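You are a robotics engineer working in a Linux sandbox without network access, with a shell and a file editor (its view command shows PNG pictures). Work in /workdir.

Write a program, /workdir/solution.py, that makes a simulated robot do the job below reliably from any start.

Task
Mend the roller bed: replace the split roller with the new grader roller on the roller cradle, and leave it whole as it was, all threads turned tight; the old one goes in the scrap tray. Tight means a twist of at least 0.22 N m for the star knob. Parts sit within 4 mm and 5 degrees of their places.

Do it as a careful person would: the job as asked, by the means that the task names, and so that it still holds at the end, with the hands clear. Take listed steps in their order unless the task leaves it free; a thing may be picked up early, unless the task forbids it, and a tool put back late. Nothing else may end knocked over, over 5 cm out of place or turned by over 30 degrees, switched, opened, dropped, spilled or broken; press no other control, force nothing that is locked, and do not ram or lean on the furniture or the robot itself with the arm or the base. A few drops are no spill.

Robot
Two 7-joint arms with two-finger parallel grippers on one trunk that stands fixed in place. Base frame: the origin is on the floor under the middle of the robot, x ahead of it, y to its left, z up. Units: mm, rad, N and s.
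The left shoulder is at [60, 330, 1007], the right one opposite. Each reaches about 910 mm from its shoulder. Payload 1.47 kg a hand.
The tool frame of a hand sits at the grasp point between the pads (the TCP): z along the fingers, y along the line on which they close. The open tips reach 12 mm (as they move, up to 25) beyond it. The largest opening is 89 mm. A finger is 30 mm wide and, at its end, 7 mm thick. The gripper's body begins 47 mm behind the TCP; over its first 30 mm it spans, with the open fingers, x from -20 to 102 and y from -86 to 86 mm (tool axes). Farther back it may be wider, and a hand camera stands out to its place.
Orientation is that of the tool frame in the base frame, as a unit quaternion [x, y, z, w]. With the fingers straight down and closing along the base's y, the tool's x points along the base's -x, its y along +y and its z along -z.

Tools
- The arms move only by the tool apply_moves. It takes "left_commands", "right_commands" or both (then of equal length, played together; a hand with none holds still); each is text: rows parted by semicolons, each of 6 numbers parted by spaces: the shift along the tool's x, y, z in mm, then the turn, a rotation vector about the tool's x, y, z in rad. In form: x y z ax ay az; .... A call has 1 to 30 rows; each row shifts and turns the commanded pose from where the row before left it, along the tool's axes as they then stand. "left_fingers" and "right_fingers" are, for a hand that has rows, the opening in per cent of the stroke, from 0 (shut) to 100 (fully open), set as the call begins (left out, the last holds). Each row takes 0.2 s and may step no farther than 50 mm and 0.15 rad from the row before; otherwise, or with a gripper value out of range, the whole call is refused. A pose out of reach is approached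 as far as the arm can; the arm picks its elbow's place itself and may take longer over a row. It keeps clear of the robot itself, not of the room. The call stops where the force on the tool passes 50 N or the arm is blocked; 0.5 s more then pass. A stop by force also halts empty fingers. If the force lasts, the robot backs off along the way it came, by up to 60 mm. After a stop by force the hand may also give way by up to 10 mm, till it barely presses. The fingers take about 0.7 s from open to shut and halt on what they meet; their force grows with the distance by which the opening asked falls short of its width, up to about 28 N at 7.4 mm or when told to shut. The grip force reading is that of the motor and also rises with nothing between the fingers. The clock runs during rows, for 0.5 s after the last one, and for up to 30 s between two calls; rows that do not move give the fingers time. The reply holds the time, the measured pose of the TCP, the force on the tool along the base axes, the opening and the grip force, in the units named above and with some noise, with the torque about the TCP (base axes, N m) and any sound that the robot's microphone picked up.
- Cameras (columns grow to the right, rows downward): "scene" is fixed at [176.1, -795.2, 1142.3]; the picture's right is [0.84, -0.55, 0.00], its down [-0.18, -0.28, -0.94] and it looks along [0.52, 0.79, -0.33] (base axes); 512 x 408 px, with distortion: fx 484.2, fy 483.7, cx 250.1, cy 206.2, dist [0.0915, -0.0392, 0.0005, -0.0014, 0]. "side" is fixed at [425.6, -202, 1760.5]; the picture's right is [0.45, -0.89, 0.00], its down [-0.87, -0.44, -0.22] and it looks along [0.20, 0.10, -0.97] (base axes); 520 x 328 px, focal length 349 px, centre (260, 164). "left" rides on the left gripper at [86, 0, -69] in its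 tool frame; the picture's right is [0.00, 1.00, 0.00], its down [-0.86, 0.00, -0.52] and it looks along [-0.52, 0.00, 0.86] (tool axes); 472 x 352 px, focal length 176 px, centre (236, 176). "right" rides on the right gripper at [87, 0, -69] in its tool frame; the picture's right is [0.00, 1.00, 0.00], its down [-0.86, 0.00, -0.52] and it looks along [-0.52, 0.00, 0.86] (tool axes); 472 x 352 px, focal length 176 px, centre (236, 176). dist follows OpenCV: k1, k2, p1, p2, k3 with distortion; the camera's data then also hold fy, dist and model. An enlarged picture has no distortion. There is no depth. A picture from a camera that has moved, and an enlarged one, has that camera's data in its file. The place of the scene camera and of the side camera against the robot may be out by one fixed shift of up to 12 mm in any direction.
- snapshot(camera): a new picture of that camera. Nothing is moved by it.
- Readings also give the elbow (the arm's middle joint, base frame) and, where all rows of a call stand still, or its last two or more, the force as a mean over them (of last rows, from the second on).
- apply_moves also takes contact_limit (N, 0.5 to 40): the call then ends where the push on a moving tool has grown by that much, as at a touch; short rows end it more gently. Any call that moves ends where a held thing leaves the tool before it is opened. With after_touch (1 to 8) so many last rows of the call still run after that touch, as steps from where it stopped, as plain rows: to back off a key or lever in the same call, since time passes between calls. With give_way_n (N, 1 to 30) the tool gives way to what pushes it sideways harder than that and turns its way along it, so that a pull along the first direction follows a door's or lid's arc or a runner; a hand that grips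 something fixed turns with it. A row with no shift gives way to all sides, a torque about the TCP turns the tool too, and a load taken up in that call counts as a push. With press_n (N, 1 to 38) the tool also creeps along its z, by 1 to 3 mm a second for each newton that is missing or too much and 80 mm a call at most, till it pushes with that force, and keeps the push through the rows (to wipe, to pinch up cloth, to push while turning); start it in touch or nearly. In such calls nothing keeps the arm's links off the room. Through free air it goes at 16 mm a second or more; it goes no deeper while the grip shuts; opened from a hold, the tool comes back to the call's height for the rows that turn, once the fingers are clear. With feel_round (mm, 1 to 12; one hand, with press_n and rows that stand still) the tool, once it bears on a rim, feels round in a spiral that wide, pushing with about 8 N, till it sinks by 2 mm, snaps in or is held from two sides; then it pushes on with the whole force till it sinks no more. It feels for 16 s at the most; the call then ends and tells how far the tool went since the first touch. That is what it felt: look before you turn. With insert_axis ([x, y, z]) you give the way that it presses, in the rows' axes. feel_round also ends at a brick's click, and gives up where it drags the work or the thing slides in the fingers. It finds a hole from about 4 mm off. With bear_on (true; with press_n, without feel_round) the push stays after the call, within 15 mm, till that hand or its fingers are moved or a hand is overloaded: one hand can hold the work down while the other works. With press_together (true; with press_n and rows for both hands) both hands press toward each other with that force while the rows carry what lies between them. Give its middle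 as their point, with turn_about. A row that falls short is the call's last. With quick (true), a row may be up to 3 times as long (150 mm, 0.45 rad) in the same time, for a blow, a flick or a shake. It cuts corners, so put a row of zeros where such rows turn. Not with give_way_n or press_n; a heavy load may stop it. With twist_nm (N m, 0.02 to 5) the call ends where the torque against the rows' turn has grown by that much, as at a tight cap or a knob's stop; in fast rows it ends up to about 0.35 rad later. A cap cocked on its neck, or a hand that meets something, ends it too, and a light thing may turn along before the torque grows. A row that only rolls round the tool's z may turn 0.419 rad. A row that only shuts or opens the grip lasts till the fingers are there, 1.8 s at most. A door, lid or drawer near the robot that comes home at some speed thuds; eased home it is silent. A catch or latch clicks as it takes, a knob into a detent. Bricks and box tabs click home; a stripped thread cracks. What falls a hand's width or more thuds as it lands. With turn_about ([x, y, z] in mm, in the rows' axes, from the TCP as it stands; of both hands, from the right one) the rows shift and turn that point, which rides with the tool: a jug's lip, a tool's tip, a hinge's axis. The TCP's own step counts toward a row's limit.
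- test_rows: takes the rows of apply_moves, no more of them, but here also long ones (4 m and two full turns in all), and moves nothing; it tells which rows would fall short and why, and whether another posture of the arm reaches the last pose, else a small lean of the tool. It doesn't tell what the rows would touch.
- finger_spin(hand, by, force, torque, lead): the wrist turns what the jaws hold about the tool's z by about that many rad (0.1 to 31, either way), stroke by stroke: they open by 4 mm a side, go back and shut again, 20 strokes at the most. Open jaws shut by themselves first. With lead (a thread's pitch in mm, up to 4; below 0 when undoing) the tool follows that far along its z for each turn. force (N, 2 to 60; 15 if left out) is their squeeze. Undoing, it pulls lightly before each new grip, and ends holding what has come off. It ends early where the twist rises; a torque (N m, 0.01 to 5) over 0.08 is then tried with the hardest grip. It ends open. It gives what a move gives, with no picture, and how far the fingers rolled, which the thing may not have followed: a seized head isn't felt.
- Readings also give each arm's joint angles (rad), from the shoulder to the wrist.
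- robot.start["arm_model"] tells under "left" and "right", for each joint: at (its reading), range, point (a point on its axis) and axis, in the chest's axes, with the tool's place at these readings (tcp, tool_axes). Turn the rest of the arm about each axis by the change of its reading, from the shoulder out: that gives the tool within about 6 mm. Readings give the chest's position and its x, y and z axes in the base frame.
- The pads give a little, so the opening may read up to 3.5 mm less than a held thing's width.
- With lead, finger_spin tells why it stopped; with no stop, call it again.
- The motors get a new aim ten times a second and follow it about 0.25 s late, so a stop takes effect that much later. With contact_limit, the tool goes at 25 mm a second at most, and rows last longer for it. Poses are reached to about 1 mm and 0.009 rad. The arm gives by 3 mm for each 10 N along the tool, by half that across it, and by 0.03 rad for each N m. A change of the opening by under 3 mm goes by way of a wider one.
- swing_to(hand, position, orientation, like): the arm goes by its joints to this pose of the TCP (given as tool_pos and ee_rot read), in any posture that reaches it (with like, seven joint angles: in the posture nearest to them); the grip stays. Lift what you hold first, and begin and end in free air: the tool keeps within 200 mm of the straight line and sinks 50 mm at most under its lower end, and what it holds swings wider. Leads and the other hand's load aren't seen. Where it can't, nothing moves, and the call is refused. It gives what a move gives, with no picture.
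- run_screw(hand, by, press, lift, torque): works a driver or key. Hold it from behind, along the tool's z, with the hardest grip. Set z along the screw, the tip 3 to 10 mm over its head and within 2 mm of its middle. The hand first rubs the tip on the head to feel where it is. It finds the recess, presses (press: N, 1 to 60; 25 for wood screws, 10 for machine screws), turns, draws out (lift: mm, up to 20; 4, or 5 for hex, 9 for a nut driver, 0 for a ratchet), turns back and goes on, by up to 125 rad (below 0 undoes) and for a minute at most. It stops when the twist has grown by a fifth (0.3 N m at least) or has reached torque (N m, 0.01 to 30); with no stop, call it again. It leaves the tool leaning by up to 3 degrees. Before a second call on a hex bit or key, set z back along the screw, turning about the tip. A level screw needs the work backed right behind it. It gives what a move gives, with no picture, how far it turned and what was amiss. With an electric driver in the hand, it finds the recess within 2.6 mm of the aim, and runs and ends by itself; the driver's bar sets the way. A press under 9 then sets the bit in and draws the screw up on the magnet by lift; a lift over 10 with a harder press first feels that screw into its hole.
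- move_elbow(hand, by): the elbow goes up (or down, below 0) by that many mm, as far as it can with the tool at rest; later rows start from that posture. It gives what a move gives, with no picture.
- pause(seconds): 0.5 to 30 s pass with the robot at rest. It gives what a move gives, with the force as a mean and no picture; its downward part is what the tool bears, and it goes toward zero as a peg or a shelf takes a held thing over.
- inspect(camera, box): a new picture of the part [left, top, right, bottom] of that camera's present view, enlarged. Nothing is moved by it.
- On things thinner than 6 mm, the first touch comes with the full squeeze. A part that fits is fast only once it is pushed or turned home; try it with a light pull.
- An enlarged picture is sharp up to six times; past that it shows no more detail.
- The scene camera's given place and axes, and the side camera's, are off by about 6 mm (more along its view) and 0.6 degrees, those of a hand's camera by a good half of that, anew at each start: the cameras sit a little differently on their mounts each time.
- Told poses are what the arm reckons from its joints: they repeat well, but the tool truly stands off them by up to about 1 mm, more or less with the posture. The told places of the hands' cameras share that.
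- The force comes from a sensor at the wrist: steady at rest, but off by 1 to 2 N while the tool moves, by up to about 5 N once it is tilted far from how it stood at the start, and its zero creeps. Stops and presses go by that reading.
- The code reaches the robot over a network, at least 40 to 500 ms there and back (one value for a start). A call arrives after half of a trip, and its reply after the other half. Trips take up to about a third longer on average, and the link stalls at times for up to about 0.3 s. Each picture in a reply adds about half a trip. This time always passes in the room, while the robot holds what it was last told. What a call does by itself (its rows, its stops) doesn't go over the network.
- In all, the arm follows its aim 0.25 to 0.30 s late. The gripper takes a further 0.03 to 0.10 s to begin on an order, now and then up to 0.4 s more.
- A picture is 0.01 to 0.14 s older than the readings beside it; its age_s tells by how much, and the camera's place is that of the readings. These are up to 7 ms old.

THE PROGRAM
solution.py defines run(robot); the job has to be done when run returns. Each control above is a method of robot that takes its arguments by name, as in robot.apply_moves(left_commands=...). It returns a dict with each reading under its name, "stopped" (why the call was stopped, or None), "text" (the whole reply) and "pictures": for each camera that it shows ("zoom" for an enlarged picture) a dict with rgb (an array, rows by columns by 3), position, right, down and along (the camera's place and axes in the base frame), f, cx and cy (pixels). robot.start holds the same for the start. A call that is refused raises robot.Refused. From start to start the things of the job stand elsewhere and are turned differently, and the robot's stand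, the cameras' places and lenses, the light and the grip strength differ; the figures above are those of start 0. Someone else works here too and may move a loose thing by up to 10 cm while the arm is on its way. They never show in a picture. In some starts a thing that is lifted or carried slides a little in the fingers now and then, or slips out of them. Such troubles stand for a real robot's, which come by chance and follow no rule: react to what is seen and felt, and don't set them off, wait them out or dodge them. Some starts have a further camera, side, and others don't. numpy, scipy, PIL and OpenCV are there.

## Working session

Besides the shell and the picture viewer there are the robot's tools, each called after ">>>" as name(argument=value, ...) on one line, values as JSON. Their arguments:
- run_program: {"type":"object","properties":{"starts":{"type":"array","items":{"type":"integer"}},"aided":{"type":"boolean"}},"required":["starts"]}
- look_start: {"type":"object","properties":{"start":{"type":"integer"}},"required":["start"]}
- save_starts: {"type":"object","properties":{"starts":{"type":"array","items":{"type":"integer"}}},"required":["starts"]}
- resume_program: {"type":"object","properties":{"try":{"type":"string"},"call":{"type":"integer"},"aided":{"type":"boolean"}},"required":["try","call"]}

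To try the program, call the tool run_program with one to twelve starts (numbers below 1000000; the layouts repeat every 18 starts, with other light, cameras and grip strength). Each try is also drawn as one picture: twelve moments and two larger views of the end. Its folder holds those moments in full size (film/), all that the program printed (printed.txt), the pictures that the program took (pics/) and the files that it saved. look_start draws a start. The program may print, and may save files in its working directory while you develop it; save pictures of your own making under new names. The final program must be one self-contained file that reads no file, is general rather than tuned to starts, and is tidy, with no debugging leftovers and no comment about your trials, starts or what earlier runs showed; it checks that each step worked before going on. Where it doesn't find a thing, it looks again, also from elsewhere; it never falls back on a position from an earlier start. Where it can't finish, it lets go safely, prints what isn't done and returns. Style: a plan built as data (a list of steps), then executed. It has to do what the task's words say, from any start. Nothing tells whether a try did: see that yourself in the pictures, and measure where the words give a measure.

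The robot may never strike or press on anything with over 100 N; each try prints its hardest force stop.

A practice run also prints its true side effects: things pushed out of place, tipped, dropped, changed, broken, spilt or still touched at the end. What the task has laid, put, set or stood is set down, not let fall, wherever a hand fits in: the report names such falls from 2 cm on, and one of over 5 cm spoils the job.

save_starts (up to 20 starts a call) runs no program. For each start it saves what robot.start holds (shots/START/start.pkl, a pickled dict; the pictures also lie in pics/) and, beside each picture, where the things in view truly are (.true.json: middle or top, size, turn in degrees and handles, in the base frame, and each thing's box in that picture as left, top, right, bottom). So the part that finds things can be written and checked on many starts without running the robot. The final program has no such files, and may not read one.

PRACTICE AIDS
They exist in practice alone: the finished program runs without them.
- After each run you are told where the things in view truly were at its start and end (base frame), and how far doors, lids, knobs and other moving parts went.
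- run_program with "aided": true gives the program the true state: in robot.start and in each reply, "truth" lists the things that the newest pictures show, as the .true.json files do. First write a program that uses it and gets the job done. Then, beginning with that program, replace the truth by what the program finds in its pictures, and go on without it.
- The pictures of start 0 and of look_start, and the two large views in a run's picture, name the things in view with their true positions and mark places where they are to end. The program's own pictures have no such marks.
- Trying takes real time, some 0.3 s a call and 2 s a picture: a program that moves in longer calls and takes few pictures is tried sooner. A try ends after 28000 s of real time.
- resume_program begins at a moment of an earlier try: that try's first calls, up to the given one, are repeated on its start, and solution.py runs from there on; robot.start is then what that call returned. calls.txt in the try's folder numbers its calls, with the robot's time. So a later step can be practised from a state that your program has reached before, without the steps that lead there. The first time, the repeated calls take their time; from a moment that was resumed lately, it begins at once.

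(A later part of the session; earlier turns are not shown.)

>>> run_program(starts=[14,7,2,10,5,11], aided=true)

```text
start 14: the program crashed; ended at 392 s after 228 calls; force stops 0; side effects: grader roller on the floor; grader knob on the floor; picture: runs/009_start14/film.png
truly, at the start (base frame, mm): grader roller middle [670.0, 90.0, 785.0], turned -90.0 degrees; grader roller middle [670.0, 30.0, 785.0], turned -90.0 degrees; grader roller middle [636.0, 204.0, 785.0], turned -84.0 degrees; grader roller middle [670.0, -90.0, 785.0], turned -90.0 degrees; keeper bar middle [592.0, 0.0, 800.0], turned -90.0 degrees; keeper bar middle [748.0, 0.0, 800.0], turned -90.0 degrees; star knob middle [592.0, 0.0, 822.0], turned -90.0 degrees; star knob middle [748.0, 0.0, 822.0], turned -90.0 degrees; split roller middle [670.0, -30.0, 785.0], turned -90.0 degrees; scrap tray top [670.0, -340.0, 744.0], turned -90.0 degrees; roller cradle middle [632.0, 245.0, 765.0], turned -84.0 degrees; scrap tray middle [670.0, -340.0, 760.0], turned -90.0 degrees
truly, at the end (base frame, mm): grader roller middle [670.0, 90.0, 785.0], turned -90.0 degrees; grader roller middle [671.0, 30.0, 785.0], turned -90.0 degrees; grader roller middle [843.0, -39.0, 25.0], turned -89.0 degrees; grader roller middle [671.0, -91.0, 785.0], turned -90.0 degrees; keeper bar middle [592.0, -1.0, 800.0], turned -90.0 degrees; keeper bar middle [669.0, -221.0, 750.0], turned -3.0 degrees; star knob middle [610.0, -450.0, 752.0], turned -43.0 degrees; star knob middle [613.0, 322.0, 18.0], turned -3.0 degrees; split roller middle [670.0, -345.0, 769.0], turned -90.0 degrees; scrap tray top [670.0, -340.0, 744.0], turned -90.0 degrees; roller cradle middle [632.0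, 245.0, 765.0], turned -84.0 degrees; scrap tray middle [670.0, -340.0, 760.0], turned -90.0 degrees
 -43.0, 0), ('star knob', [543.0, -39.0, 752.0], -41.0, 0)]
{'name': 'star knob', 'centre': [543.0, -39.0, 752.0], 'size': [36.0, 36.0, 25.0], 'yaw': -41.0, 'tilt': 0, 'foot_top_z': [740.0, 765.0]}
 knob gripped t 387.8 p [543.3 -39.1 758.3] e [ 0.   0.  -0.1] ang [-37.4  30.2  -0.3] F [ 1.44  0.14 -0.72] M [-0.07  0.09 -0.03] op 0.0 ff 21.3 q4 2.005 q7 1.084 
LOST t 388.8 p [537.  -33.7 862.7] e [0.  0.5 0.5] ang [-37.4  30.2  -0.3] F [ 1.5  0.2 -0.8] M [-0.07  0.11 -0.05] op 0.0 ff 21.4 q4 2.04 q7 0.944 
0.001, 0.0]
right_force: [0.5, 0.4, -0.1]
right_moment: [-0.05, 0.09, -0.02]
right_opening: 23.5
right_finger_force: 0.0
right_joint angles: [-0.33, -0.506, 0.356, 2.244, 0.173, 1.379, -0.164]
right_elbow: [-28.1, -281.1, 1287.0]
left joints allow a turn about the tool's z of: [4.014, -2.094]
chest position: [-0.1, 0.2, 1007.0]
chest axes: [[1.0, 0.0, 0.0], [0.0, 1.0, -0.0001], [0.0, 0.0001, 1.0]]
[('grader roller', [670.0, 90.0, 785.0], -90.0, 0), ('grader roller', [671.0, 30.0, 785.0], -90.0, 11), ('grader roller', [843.0, -39.0, 25.0], -89.0, 39), ('grader roller', [671.0, -91.0, 785.0], -90.0, 2), ('keeper bar', [592.0, -1.0, 800.0], -90.0, 0), ('keeper bar', [669.0, -221.0, 750.0], -3.0, 0), ('star knob', [610.0, -450.0, 752.0], -43.0, 0), ('star knob', [613.0, 322.0, 18.0], -3.0, 90), ('split roller', [670.0, -345.0, 769.0], -90.0, 11)]
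Traceback (most recent call last):
  File "solution.py", line 235, in run
    far.go(tcp(pk[1]+UP*150,(0,0.5),0),(0,0.5));redo(robot,far,O+[78,0,88.5],pk[1],*k1)
                                                ~~~~^^^^^^^^^^^^^^^^^^^^^^^^^^^^^^^^^^^
  File "solution.py", line 128, in redo
    carry(H,H.cp+UP*90,None,35)
    ~~~~~^^^^^^^^^^^^^^^^^^^^^^
  File "solution.py", line 98, in carry
    stop=H.arrive(p,ang,**kw) if fine else H.go(p,ang,**kw);chk(H,stop,w)
                                                            ~~~^^^^^^^^^^
  File "solution.py", line 96, in chk
    H.show('LOST');print(H.last['text'][-400:]);H.r.pause(seconds=2);look(H.r,H.h,names=('star knob','keeper bar','split roller','grader roller'));raise Lost()
                                                                                                                                                   ^^^^^^^^^^^^
<run_path>.Lost

start 7: the program crashed; ended at 264 s after 117 calls; force stops 0; side effects: none; picture: runs/009_start7/film.png
truly, at the start (base frame, mm): grader roller middle [720.0, 240.0, 785.0], turned -90.0 degrees; grader roller middle [720.0, 180.0, 785.0], turned -90.0 degrees; grader roller middle [684.0, 429.0, 785.0], turned -91.0 degrees; grader roller middle [720.0, 60.0, 785.0], turned -90.0 degrees; keeper bar middle [642.0, 150.0, 800.0], turned -90.0 degrees; keeper bar middle [798.0, 150.0, 800.0], turned -90.0 degrees; star knob middle [642.0, 150.0, 822.0], turned -90.0 degrees; star knob middle [798.0, 150.0, 822.0], turned -90.0 degrees; split roller middle [720.0, 120.0, 785.0], turned -90.0 degrees; scrap tray top [720.0, -190.0, 744.0], turned -90.0 degrees; scrap tray middle [720.0, -190.0, 760.0], turned -90.0 degrees
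truly, at the end (base frame, mm): grader roller middle [720.0, 240.0, 785.0], turned -90.0 degrees; grader roller middle [720.0, 180.0, 785.0], turned -90.0 degrees; grader roller middle [684.0, 429.0, 785.0], turned -91.0 degrees; grader roller middle [720.0, 60.0, 785.0], turned -90.0 degrees; keeper bar middle [691.0, -24.0, 748.0], turned -13.0 degrees; keeper bar middle [798.0, 150.0, 800.0], turned -90.0 degrees; star knob middle [591.0, 209.0, 752.0], turned 5.0 degrees; star knob middle [590.0, 108.0, 752.0], turned -161.0 degrees; split roller middle [720.0, 120.0, 785.0], turned -90.0 degrees; scrap tray top [720.0, -190.0, 744.0], turned -90.0 degrees; scrap tray middle [720.0, -190.0, 760.0], turned -90.0 degrees; leaflet middle [1065.0, 160.0, 873.0], turned -92.0 degrees
.   -0.1] F [0.3 0.1 0.1] M [-0.01  0.05  0.01] op 35.6 ff 27.2 q4 1.522 q7 2.182 
 set t 97.0 p [592.  210.2 759. ] e [0.  0.2 0. ] ang [-12.3   0.1   0. ] F [ 0.1  0.  -0.2] M [0.02 0.02 0.  ] op 35.6 ff 27.8 q4 1.911 q7 -0.319 stopped in row 5 (left hand): the force on the tool changed by as much as was asked; the commanded pose now li
undo left [30. 60.]
 pull 5.67 turns t 221.5 p [799.4 153.  836.8] e [ 1.5  3.  -2.7] ang [46.3 29.7  0.2] F [ 4.5  2.5 -3.3] M [-0.11 -0.01 -0.01] op 35.2 ff 27.8 q4 0.862 q7 1.122 
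 pull 6.00 turns t 230.0 p [797.2 149.4 840. ] e [-0.8 -0.6  0. ] ang [46.4 30.   0.2] F [0.4 0.7 0. ] M [-0.09  0.07  0.  ] op 36.1 ff 27.9 q4 0.874 q7 1.126 
 set t 236.9 p [591.7 108.9 758.8] e [-0.4 -1.2  0. ] ang [-22.5  30.2   0.2] F [0.2 0.3 0.4] M [ 0.    0.04 -0.02] op 36.1 ff 28.4 q4 2.278 q7 -0.279 stopped in row 5 (left hand): the force on the tool changed by as much as was asked; the commanded pose now li
bar left [-90.   0.  -0.]
 at bar t 247.8 p [642.1 149.9 825.6] e [ 0.1 -0.1 -0.4] ang [-89.8   0.1   0.1] F [0.3 0.5 0.1] M [-0.07  0.05  0.01] op 24.4 ff 0.0 q4 1.595 q7 -1.267 
 shut t 249.2 p [642.3 149.9 825.9] e [ 0.3 -0.1 -0.1] ang [-89.8   0.1   0.1] F [0.48 0.4  0.15] M [-0.07  0.06  0.01] op 16.1 ff 27.7 q4 1.595 q7 -1.267 
[('keeper bar', [642.0, 150.0, 836.0], -90.0, 0), ('keeper bar', [798.0, 150.0, 800.0], -90.0, 0), ('star knob', [591.0, 209.0, 752.0], 5.0, 0), ('star knob', [590.0, 108.0, 752.0], -161.0, 0)]
 set t 260.7 p [705.4   3.9 806. ] e [-14.6  33.9  24. ] ang [-19.1   2.3  -0.3] F [ 0.3  0.6 -2.4] M [-0.08  0.04  0.  ] op 16.1 ff 28.0 q4 0.747 q7 0.11 stopped in row 3 (left hand): the force on the tool changed by as much as was asked; the commanded pose now li
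AttributeError: 'NoneType' object has no attribute 'degrees'

The above exception was the direct cause of the following exception:

Traceback (most recent call last):
  File "solution.py", line 208, in run
    a1=bar_off(robot,far,O+[78,0,60],pb[1])
  File "solution.py", line 164, in bar_off
    B=np.array(B,float);a=bar_plan(H,B);print('bar',H.h,np.degrees(a))
                                                        ~~~~~~~~~~^^^
TypeError: loop of ufunc does not support argument 0 of type NoneType which has no callable degrees method

start 2: the program crashed; ended at 255 s after 111 calls; force stops 0; side effects: none; picture: runs/009_start2/film.png
truly, at the start (base frame, mm): grader roller middle [670.0, 140.0, 785.0], turned -90.0 degrees; grader roller middle [670.0, 80.0, 785.0], turned -90.0 degrees; grader roller middle [705.0, 255.0, 785.0], turned -88.0 degrees; grader roller middle [670.0, -40.0, 785.0], turned -90.0 degrees; keeper bar middle [592.0, 50.0, 800.0], turned -90.0 degrees; keeper bar middle [748.0, 50.0, 800.0], turned -90.0 degrees; star knob middle [592.0, 50.0, 822.0], turned -90.0 degrees; star knob middle [748.0, 50.0, 822.0], turned -90.0 degrees; split roller middle [670.0, 20.0, 785.0], turned -90.0 degrees; scrap tray top [670.0, -290.0, 744.0], turned -90.0 degrees; roller cradle middle [703.0, 296.0, 765.0], turned -88.0 degrees; scrap tray middle [670.0, -290.0, 760.0], turned -90.0 degrees
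truly, at the end (base frame, mm): grader roller middle [670.0, 140.0, 785.0], turned -90.0 degrees; grader roller middle [670.0, 80.0, 785.0], turned -90.0 degrees; grader roller middle [705.0, 255.0, 785.0], turned -88.0 degrees; grader roller middle [670.0, -40.0, 785.0], turned -90.0 degrees; keeper bar middle [664.0, -124.0, 750.0], turned -177.0 degrees; keeper bar middle [749.0, 50.0, 800.0], turned -90.0 degrees; star knob middle [610.0, -401.0, 752.0], turned -43.0 degrees; star knob middle [542.0, 11.0, 752.0], turned -102.0 degrees; split roller middle [670.0, 20.0, 785.0], turned -90.0 degrees; scrap tray top [670.0, -290.0, 744.0], turned -90.0 degrees; scrap tray middle [670.0, -290.0, 760.0], turned -90.0 degrees; leaflet middle [978.0, -73.0, 873.0], turned -98.0 degrees; roller cradle middle [703.0, 296.0, 765.0], turned -88.0 degrees
. ] F [ 0.5  0.3 -0.8] M [-0.04  0.07  0.  ] op 24.5 ff 0.1 q4 1.314 q7 -0.789 
 shut t 242.8 p [591.8  50.  826.3] e [-0.2  0.   0.3] ang [89.7 -0.1 -0.1] F [ 1.01  0.31 -0.8 ] M [-0.07  0.06  0.02] op 16.1 ff 27.9 q4 1.316 q7 -0.782 
[('keeper bar', [591.0, 50.0, 836.0], -90.0, 0), ('keeper bar', [749.0, 50.0, 800.0], -90.0, 0), ('star knob', [610.0, -401.0, 752.0], -43.0, 0), ('star knob', [542.0, 11.0, 752.0], -102.0, 0)]
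LOST t 251.7 p [ 669.3 -130.   874.8] e [-0.7  0.  -1.2] ang [-0.2 -0.1  0.2] F [ 0.3  0.8 -0.6] M [-0.1   0.06 -0.01] op 0.0 ff 2.1 q4 1.353 q7 0.346  ('heard', 'thud')
2]
right_force: [0.3, 0.8, -0.6]
right_moment: [-0.1, 0.06, -0.01]
right_opening: 0.0
right_finger_force: 2.1
right_joint angles: [0.267, 0.675, 0.07, 1.353, -0.045, 1.115, 0.346]
right_elbow: [275.0, -267.0, 1202.9]
right joints allow a turn about the tool's z of: [2.967, -3.665]
chest position: [-0.1, 0.2, 1006.9]
chest axes: [[1.0, 0.0, 0.0], [0.0, 1.0, -0.0001], [0.0, 0.0001, 1.0]]
heard: thud
[('grader roller', [670.0, 140.0, 785.0], -90.0, 0), ('grader roller', [670.0, 80.0, 785.0], -90.0, 0), ('grader roller', [705.0, 255.0, 785.0], -88.0, 11), ('grader roller', [670.0, -40.0, 785.0], -90.0, 0), ('keeper bar', [664.0, -124.0, 750.0], -177.0, 0), ('keeper bar', [749.0, 50.0, 800.0], -90.0, 0), ('star knob', [610.0, -401.0, 752.0], -43.0, 0), ('star knob', [542.0, 11.0, 752.0], -102.0, 0), ('split roller', [670.0, 20.0, 785.0], -90.0, 0)]
Traceback (most recent call last):
  File "solution.py", line 206, in run
    a0=bar_off(robot,near,O+[-78,0,60],pb[0])
  File "solution.py", line 173, in bar_off
    carry(H,bar_tcp([park[0],park[1],850],b),b,16)
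    ~~~~~^^^^^^^^^^^^^^^^^^^^^^^^^^^^^^^^^^^^^^^^^
  File "solution.py", line 98, in carry
    stop=H.arrive(p,ang,**kw) if fine else H.go(p,ang,**kw);chk(H,stop,w)
                                                            ~~~^^^^^^^^^^
  File "solution.py", line 96, in chk
    H.show('LOST');print(H.last['text'][-400:]);H.r.pause(seconds=2);look(H.r,H.h,names=('star knob','keeper bar','split roller','grader roller'));raise Lost()
                                                                                                                                                   ^^^^^^^^^^^^
<run_path>.Lost

start 10: the program crashed; ended at 339 s after 190 calls; force stops 1, the hardest at 52 N; side effects: none; picture: runs/009_start10/film.png
truly, at the start (base frame, mm): grader roller middle [670.0, 240.0, 785.0], turned -90.0 degrees; grader roller middle [670.0, 180.0, 785.0], turned -90.0 degrees; grader roller middle [730.0, 442.0, 785.0], turned -127.0 degrees; grader roller middle [670.0, 60.0, 785.0], turned -90.0 degrees; keeper bar middle [592.0, 150.0, 800.0], turned -90.0 degrees; keeper bar middle [748.0, 150.0, 800.0], turned -90.0 degrees; star knob middle [592.0, 150.0, 822.0], turned -90.0 degrees; star knob middle [748.0, 150.0, 822.0], turned -90.0 degrees; split roller middle [670.0, 120.0, 785.0], turned -90.0 degrees; scrap tray top [670.0, -190.0, 744.0], turned -90.0 degrees; scrap tray middle [670.0, -190.0, 760.0], turned -90.0 degrees
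truly, at the end (base frame, mm): grader roller middle [670.0, 240.0, 785.0], turned -90.0 degrees; grader roller middle [670.0, 180.0, 785.0], turned -90.0 degrees; grader roller middle [669.0, 119.0, 785.0], turned -90.0 degrees; grader roller middle [669.0, 59.0, 785.0], turned -90.0 degrees; keeper bar middle [670.0, -29.0, 750.0], turned 0.0 degrees; keeper bar middle [736.0, 138.0, 804.0], turned -90.0 degrees; star knob middle [541.0, 210.0, 752.0], turned 6.0 degrees; star knob middle [544.0, 110.0, 752.0], turned -99.0 degrees; split roller middle [669.0, -199.0, 769.0], turned -90.0 degrees; scrap tray top [670.0, -190.0, 744.0], turned -90.0 degrees; scrap tray middle [670.0, -190.0, 760.0], turned -90.0 degrees; leaflet middle [967.0, 77.0, 873.0], turned -85.0 degrees
6.0, 0), ('star knob', [544.0, 110.0, 752.0], -99.0, 0)]
{'name': 'keeper bar', 'centre': [670.0, -29.0, 750.0], 'size': [250.0, 16.0, 20.0], 'yaw': 0.0, 'tilt': 0, 'foot_top_z': [740.0, 760.0]}
 bar gripped t 335.3 p [670.8 -26.4 844.9] e [ 0.  -0.1  0. ] ang [ 0.5 11.2 -0.3] F [ 0.01 -0.04  0.57] M [0.04 0.04 0.02] op 0.0 ff 22.6 q4 1.143 q7 1.072 
LOST t 336.1 p [671.3 -24.4 855.7] e [  0.5   1.9 -89.2] ang [ 0.4 11.2 -0.3] F [-0.2  0.   0.8] M [0.01 0.   0.  ] op 0.0 ff 22.7 q4 1.138 q7 1.063 
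0, 0.2]
right_moment: [0.15, -0.04, 0.0]
right_opening: 45.2
right_finger_force: 0.0
right_joint angles: [-0.141, -0.473, 0.206, 2.241, 0.098, 1.37, -0.096]
right_elbow: [-25.1, -307.2, 1290.9]
left joints allow a turn about the tool's z of: [4.014, -1.92]
chest position: [-0.2, 0.1, 1007.1]
chest axes: [[1.0, 0.0, 0.0001], [0.0, 1.0, 0.0], [-0.0001, 0.0, 1.0]]
stops so far: 1, the hardest at 52 N
[('grader roller', [670.0, 240.0, 785.0], -90.0, 10), ('grader roller', [670.0, 180.0, 785.0], -90.0, 11), ('grader roller', [669.0, 119.0, 785.0], -90.0, 34), ('grader roller', [669.0, 59.0, 785.0], -90.0, 34), ('keeper bar', [670.0, -29.0, 750.0], 0.0, 0), ('keeper bar', [736.0, 138.0, 804.0], -90.0, 0), ('star knob', [541.0, 210.0, 752.0], 6.0, 0), ('star knob', [544.0, 110.0, 752.0], -99.0, 0), ('split roller', [669.0, -199.0, 769.0], -90.0, 20)]
Traceback (most recent call last):
  File "solution.py", line 233, in run
    near.go(tcp(pb[0]+UP*130,(0,0.5),0),(0,0.5));bar_on(robot,near,O+[-78,0,60],pb[0],a0)
                                                 ~~~~~~^^^^^^^^^^^^^^^^^^^^^^^^^^^^^^^^^^
  File "solution.py", line 182, in bar_on
    carry(H,H.cp+UP*100,None,16)
    ~~~~~^^^^^^^^^^^^^^^^^^^^^^^
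  File "solution.py", line 98, in carry
    stop=H.arrive(p,ang,**kw) if fine else H.go(p,ang,**kw);chk(H,stop,w)
                                                            ~~~^^^^^^^^^^
  File "solution.py", line 96, in chk
    H.show('LOST');print(H.last['text'][-400:]);H.r.pause(seconds=2);look(H.r,H.h,names=('star knob','keeper bar','split roller','grader roller'));raise Lost()
                                                                                                                                                   ^^^^^^^^^^^^
<run_path>.Lost

start 5: the program ran to its end; ended at 627 s after 330 calls; force stops 0; side effects: none; picture: runs/009_start5/film.png
truly, at the start (base frame, mm): grader roller middle [670.0, 40.0, 785.0], turned -90.0 degrees; grader roller middle [670.0, -20.0, 785.0], turned -90.0 degrees; grader roller middle [665.0, 240.0, 785.0], turned -125.0 degrees; grader roller middle [670.0, -140.0, 785.0], turned -90.0 degrees; keeper bar middle [592.0, -50.0, 800.0], turned -90.0 degrees; keeper bar middle [748.0, -50.0, 800.0], turned -90.0 degrees; star knob middle [592.0, -50.0, 822.0], turned -90.0 degrees; star knob middle [748.0, -50.0, 822.0], turned -90.0 degrees; split roller middle [670.0, -80.0, 785.0], turned -90.0 degrees; scrap tray top [670.0, -390.0, 744.0], turned -90.0 degrees; roller cradle middle [688.0, 274.0, 765.0], turned -125.0 degrees; scrap tray middle [670.0, -390.0, 760.0], turned -90.0 degrees
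truly, at the end (base frame, mm): grader roller middle [670.0, 40.0, 785.0], turned -90.0 degrees; grader roller middle [670.0, -20.0, 785.0], turned -90.0 degrees; grader roller middle [669.0, -80.0, 785.0], turned -90.0 degrees; grader roller middle [670.0, -140.0, 785.0], turned -90.0 degrees; keeper bar middle [592.0, -50.0, 800.0], turned -90.0 degrees; keeper bar middle [749.0, -49.0, 800.0], turned -90.0 degrees; star knob middle [592.0, -50.0, 822.0], turned -172.0 degrees; star knob middle [748.0, -50.0, 822.0], turned -122.0 degrees; split roller middle [670.0, -381.0, 769.0], turned -90.0 degrees; scrap tray top [670.0, -390.0, 744.0], turned -90.0 degrees; roller cradle middle [687.0, 273.0, 765.0], turned -125.0 degrees; scrap tray middle [670.0, -390.0, 760.0], turned -90.0 degrees
, ('star knob', [748.0, -50.0, 822.0], -122.0, 0)]
 stroke 2 M0 -0.02 t 553.5 p [591.7 -50.7 831.6] e [-0.3 -0.7 -0.1] ang [-122.8    0.1   -0.1] F [-2.2 -2.   3. ] M [-0.02 -0.05  0.03] op 36.0 ff 27.6 q4 1.618 q7 2.747 
 stroke 3 M0 -0.02 t 562.3 p [592.  -50.5 830.6] e [ 0.  -0.5 -0.1] ang [-122.9    0.1    0.1] F [-2.5 -1.4  0.7] M [ 0.   -0.05  0.03] op 35.7 ff 27.6 q4 1.62 q7 2.749 
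 stroke 4 M0 0.00 t 576.2 p [592.  -50.3 830. ] e [ 0.  -0.3  0.4] ang [-122.3    0.1    0.1] F [ 3.7 -0.9 -0.2] M [-0.03 -0.03  0.03] op 35.1 ff 28.0 q4 1.621 q7 2.733 
 stroke 5 M0 -0.01 t 590.2 p [591.6 -50.8 829.1] e [-0.4 -0.7  0.5] ang [-122.1    0.2    0.1] F [ 0.2 -2.5  0.4] M [ 0.   -0.04  0.03] op 36.0 ff 27.2 q4 1.621 q7 2.742 
 stroke 6 M0 -0.02 t 604.9 p [592.  -50.6 828.2] e [ 0.  -0.6  0.6] ang [-122.4    0.1   -0.1] F [-1.9 -2.3 -0.2] M [ 0.03 -0.11  0.07] op 35.7 ff 27.6 q4 1.621 q7 2.745 
 stroke 7 M0 -0.02 t 612.2 p [592.4 -50.5 828.6] e [ 0.4 -0.4  1.1] ang [160.7  -0.2   0.2] F [2.4 2.3 0. ] M [-0.27 -0.12 -0.13] op 35.1 ff 27.9 q4 1.564 q7 -1.82 stopped in row 3 (right hand): the torque grew by the amount asked; the commanded pose is now the measured one
   more t 613.4 p [592.4 -50.5 828.5] e [ 0.4 -0.4  1. ] ang [160.   -0.1   0.3] F [ 1.29 -1.06  0.67] M [ 0.28 -0.17  0.25] op 35.1 ff 27.6 q4 1.564 q7 -1.812 
   more t 614.6 p [592.4 -50.5 828.4] e [ 0.4 -0.4  0.9] ang [159.1  -0.1   0.3] F [ 0.78 -0.53  0.35] M [ 0.46 -0.18  0.16] op 35.1 ff 28.0 q4 1.562 q7 -1.796 
   more t 615.9 p [592.4 -50.5 828.3] e [ 0.4 -0.4  0.8] ang [157.7  -0.1   0.3] F [ 0.34 -0.47  0.31] M [ 0.37 -0.05  0.09] op 35.1 ff 28.0 q4 1.564 q7 -1.775 
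   more t 617.1 p [592.3 -50.3 828.2] e [ 0.3 -0.2  0.7] ang [156.9  -0.    0.2] F [ 0.1  -0.24  0.46] M [-0.45  0.09  0.15] op 35.1 ff 27.5 q4 1.566 q7 -1.759 
   more t 618.4 p [592.3 -50.3 828.3] e [ 0.3 -0.2  0.8] ang [155.6  -0.    0.2] F [ 0.57  0.34 -0.2 ] M [ 0.45 -0.17  0.1 ] op 35.1 ff 28.2 q4 1.566 q7 -1.738 
   more t 619.7 p [592.3 -50.3 828.2] e [ 0.3 -0.2  0.7] ang [154.6  -0.1   0.2] F [-0.16 -0.16  0.17] M [ 0.33 -0.16  0.31] op 35.1 ff 27.7 q4 1.566 q7 -1.723 
 open t 621.5 p [592.5 -50.1 844.7] e [ 0.5 -0.1  1.2] ang [154.   -0.1   0.2] F [-0.12  0.11 -0.67] M [-0.01 -0.07 -0.01] op 46.5 ff 0.1 q4 1.564 q7 -1.714 
[('keeper bar', [592.0, -50.0, 800.0], -90.0, 0), ('keeper bar', [749.0, -49.0, 800.0], -90.0, 0), ('star knob', [592.0, -50.0, 822.0], -172.0, 0), ('star knob', [748.0, -50.0, 822.0], -122.0, 0)]

start 11: the program ran to its end; ended at 713 s after 332 calls; force stops 0; side effects: none; picture: runs/009_start11/film.png
truly, at the start (base frame, mm): grader roller middle [670.0, 190.0, 785.0], turned -90.0 degrees; grader roller middle [670.0, 130.0, 785.0], turned -90.0 degrees; grader roller middle [764.0, 355.0, 785.0], turned -98.0 degrees; grader roller middle [670.0, 10.0, 785.0], turned -90.0 degrees; keeper bar middle [592.0, 100.0, 800.0], turned -90.0 degrees; keeper bar middle [748.0, 100.0, 800.0], turned -90.0 degrees; star knob middle [592.0, 100.0, 822.0], turned -90.0 degrees; star knob middle [748.0, 100.0, 822.0], turned -90.0 degrees; split roller middle [670.0, 70.0, 785.0], turned -90.0 degrees; scrap tray top [670.0, -240.0, 744.0], turned -90.0 degrees; scrap tray middle [670.0, -240.0, 760.0], turned -90.0 degrees
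truly, at the end (base frame, mm): grader roller middle [670.0, 190.0, 785.0], turned -90.0 degrees; grader roller middle [670.0, 130.0, 785.0], turned -90.0 degrees; grader roller middle [671.0, 70.0, 785.0], turned -90.0 degrees; grader roller middle [670.0, 10.0, 785.0], turned -90.0 degrees; keeper bar middle [592.0, 101.0, 800.0], turned -90.0 degrees; keeper bar middle [748.0, 99.0, 800.0], turned -90.0 degrees; star knob middle [592.0, 100.0, 822.0], turned 164.0 degrees; star knob middle [748.0, 100.0, 822.0], turned 37.0 degrees; split roller middle [670.0, -234.0, 769.0], turned -90.0 degrees; scrap tray top [670.0, -240.0, 744.0], turned -90.0 degrees; scrap tray middle [670.0, -240.0, 760.0], turned -90.0 degrees
0, 800.0], -90.0, 0), ('star knob', [592.0, 100.0, 828.0], -88.0, 0), ('star knob', [748.0, 100.0, 822.0], 37.0, 0)]
 stroke 2 M0 -0.03 t 633.1 p [592.1 100.3 832.7] e [0.2 0.4 0.2] ang [-173.5    0.2    0.2] F [-0.4 -0.2 -0.5] M [ 0.06 -0.02 -0.03] op 35.1 ff 27.9 q4 1.73 q7 -2.581 
 stroke 3 M0 -0.02 t 642.1 p [592.  100.1 831.1] e [ 0.1  0.1 -0.4] ang [-173.5    0.2   -0. ] F [ 0.4  0.8 -0.1] M [ 0.08 -0.02 -0.02] op 35.9 ff 27.8 q4 1.73 q7 -2.567 
 stroke 4 M0 -0.01 t 657.8 p [592.  100.1 830.2] e [ 0.   0.1 -0.3] ang [-173.3   -0.     0. ] F [-2.3 -1.7 -0.1] M [-0.23 -0.18  0.01] op 35.5 ff 27.6 q4 1.733 q7 -2.564 
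 stroke 5 M0 0.01 t 674.1 p [591.8  99.7 830.7] e [-0.2 -0.2  1.3] ang [-173.2   -0.1    0.2] F [-0.1 -0.1  0.7] M [-0.3  -0.18 -0.01] op 35.1 ff 28.2 q4 1.738 q7 -2.56 
 stroke 6 M0 -0.01 t 689.6 p [591.7 100.  829.5] e [-0.3  0.   1.1] ang [-173.6    0.1   -0.1] F [-2.3 -1.9  1.2] M [ 0.06 -0.07 -0.02] op 35.9 ff 27.8 q4 1.731 q7 -2.571 
 stroke 7 M0 -0.02 t 697.3 p [592.2 100.7 829. ] e [0.2 0.6 0.8] ang [84.2  0.3  0. ] F [-0.3  0.8  2.1] M [ 0.1   0.01 -0.36] op 35.5 ff 27.6 q4 1.717 q7 1.614 stopped in row 7 (left hand): the torque grew by the amount asked; the commanded pose is now the measured one
   more t 698.8 p [592.3 100.7 829. ] e [0.3 0.6 0.8] ang [84.3  0.3  0. ] F [ 0.15 -0.33  0.94] M [0.19 0.06 0.14] op 35.5 ff 28.2 q4 1.717 q7 1.616 
   more t 700.3 p [592.3 100.7 829. ] e [0.3 0.6 0.8] ang [83.2  0.3  0. ] F [ 0.18 -0.55  0.6 ] M [-0.13 -0.4   0.33] op 35.5 ff 27.9 q4 1.717 q7 1.599 
   more t 701.8 p [592.3 100.7 829. ] e [0.3 0.6 0.8] ang [82.1  0.3  0. ] F [-0.26 -0.61  0.71] M [0.17 0.36 0.19] op 35.5 ff 27.8 q4 1.719 q7 1.581 
   more t 703.3 p [592.3 100.6 828.9] e [0.3 0.5 0.7] ang [81.1  0.3  0. ] F [-0.02 -0.57  0.88] M [0.16 0.18 0.21] op 35.5 ff 27.5 q4 1.717 q7 1.564 
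   more t 704.8 p [592.3 100.6 828.9] e [0.3 0.5 0.7] ang [80.   0.2  0.1] F [-0.02 -0.39  0.81] M [-0.09 -0.36  0.36] op 35.5 ff 27.7 q4 1.716 q7 1.548 
   more t 706.2 p [592.3 100.5 828.9] e [0.3 0.5 0.7] ang [78.8  0.1  0.2] F [-0.23 -0.37  0.48] M [-0.01 -0.23  0.45] op 35.5 ff 27.3 q4 1.716 q7 1.529 
 open t 707.9 p [592.3 100.5 844.9] e [0.3 0.5 0.7] ang [78.2  0.2  0.1] F [-0.13 -0.06  0.17] M [ 0.01 -0.04 -0.02] op 46.4 ff 0.0 q4 1.716 q7 1.517 
[('keeper bar', [592.0, 101.0, 800.0], -90.0, 0), ('keeper bar', [748.0, 99.0, 800.0], -90.0, 0), ('star knob', [592.0, 100.0, 822.0], 164.0, 0), ('star knob', [748.0, 100.0, 822.0], 37.0, 0)]
```

```bash
cd /workdir; ls -d --time-style=full-iso -l runs/009*/film.png runs/009*/solution.py runs/009*/printed.txt
```

```text
-rw-r--r-- 1 agent agent 1455931 1970-01-01 00:00:00.000000000 +0000 runs/009_start10/film.png
-rw-r--r-- 1 agent agent    8188 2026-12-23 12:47:35.656599400 +0000 runs/009_start10/printed.txt
-rw-r--r-- 1 agent agent   12797 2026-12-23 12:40:23.163075295 +0000 runs/009_start10/solution.py
-rw-r--r-- 1 agent agent 1568708 1970-01-01 00:00:00.000000000 +0000 runs/009_start11/film.png
-rw-r--r-- 1 agent agent   16272 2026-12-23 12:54:28.324616805 +0000 runs/009_start11/printed.txt
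-rw-r--r-- 1 agent agent   12797 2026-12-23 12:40:31.854570272 +0000 runs/009_start11/solution.py
-rw-r--r-- 1 agent agent 1681099 1970-01-01 00:00:00.000000000 +0000 runs/009_start14/film.png
-rw-r--r-- 1 agent agent    8970 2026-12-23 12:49:26.348604069 +0000 runs/009_start14/printed.txt
-rw-r--r-- 1 agent agent   12797 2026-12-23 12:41:15.928597076 +0000 runs/009_start14/solution.py
-rw-r--r-- 1 agent agent 1546145 1970-01-01 00:00:00.000000000 +0000 runs/009_start2/film.png
-rw-r--r-- 1 agent agent    3837 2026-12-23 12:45:50.340594958 +0000 runs/009_start2/printed.txt
-rw-r--r-- 1 agent agent   12797 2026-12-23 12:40:28.794973184 +0000 runs/009_start2/solution.py
-rw-r--r-- 1 agent agent 1653641 1970-01-01 00:00:00.000000000 +0000 runs/009_start5/film.png
-rw-r--r-- 1 agent agent   16464 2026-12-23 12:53:24.388614109 +0000 runs/009_start5/printed.txt
-rw-r--r-- 1 agent agent   12797 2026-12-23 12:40:31.416978739 +0000 runs/009_start5/solution.py
-rw-r--r-- 1 agent agent 1539328 1970-01-01 00:00:00.000000000 +0000 runs/009_start7/film.png
-rw-r--r-- 1 agent agent    2782 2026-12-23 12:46:41.664597123 +0000 runs/009_start7/printed.txt
-rw-r--r-- 1 agent agent   12797 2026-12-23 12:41:11.994012742 +0000 runs/009_start7/solution.py
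```

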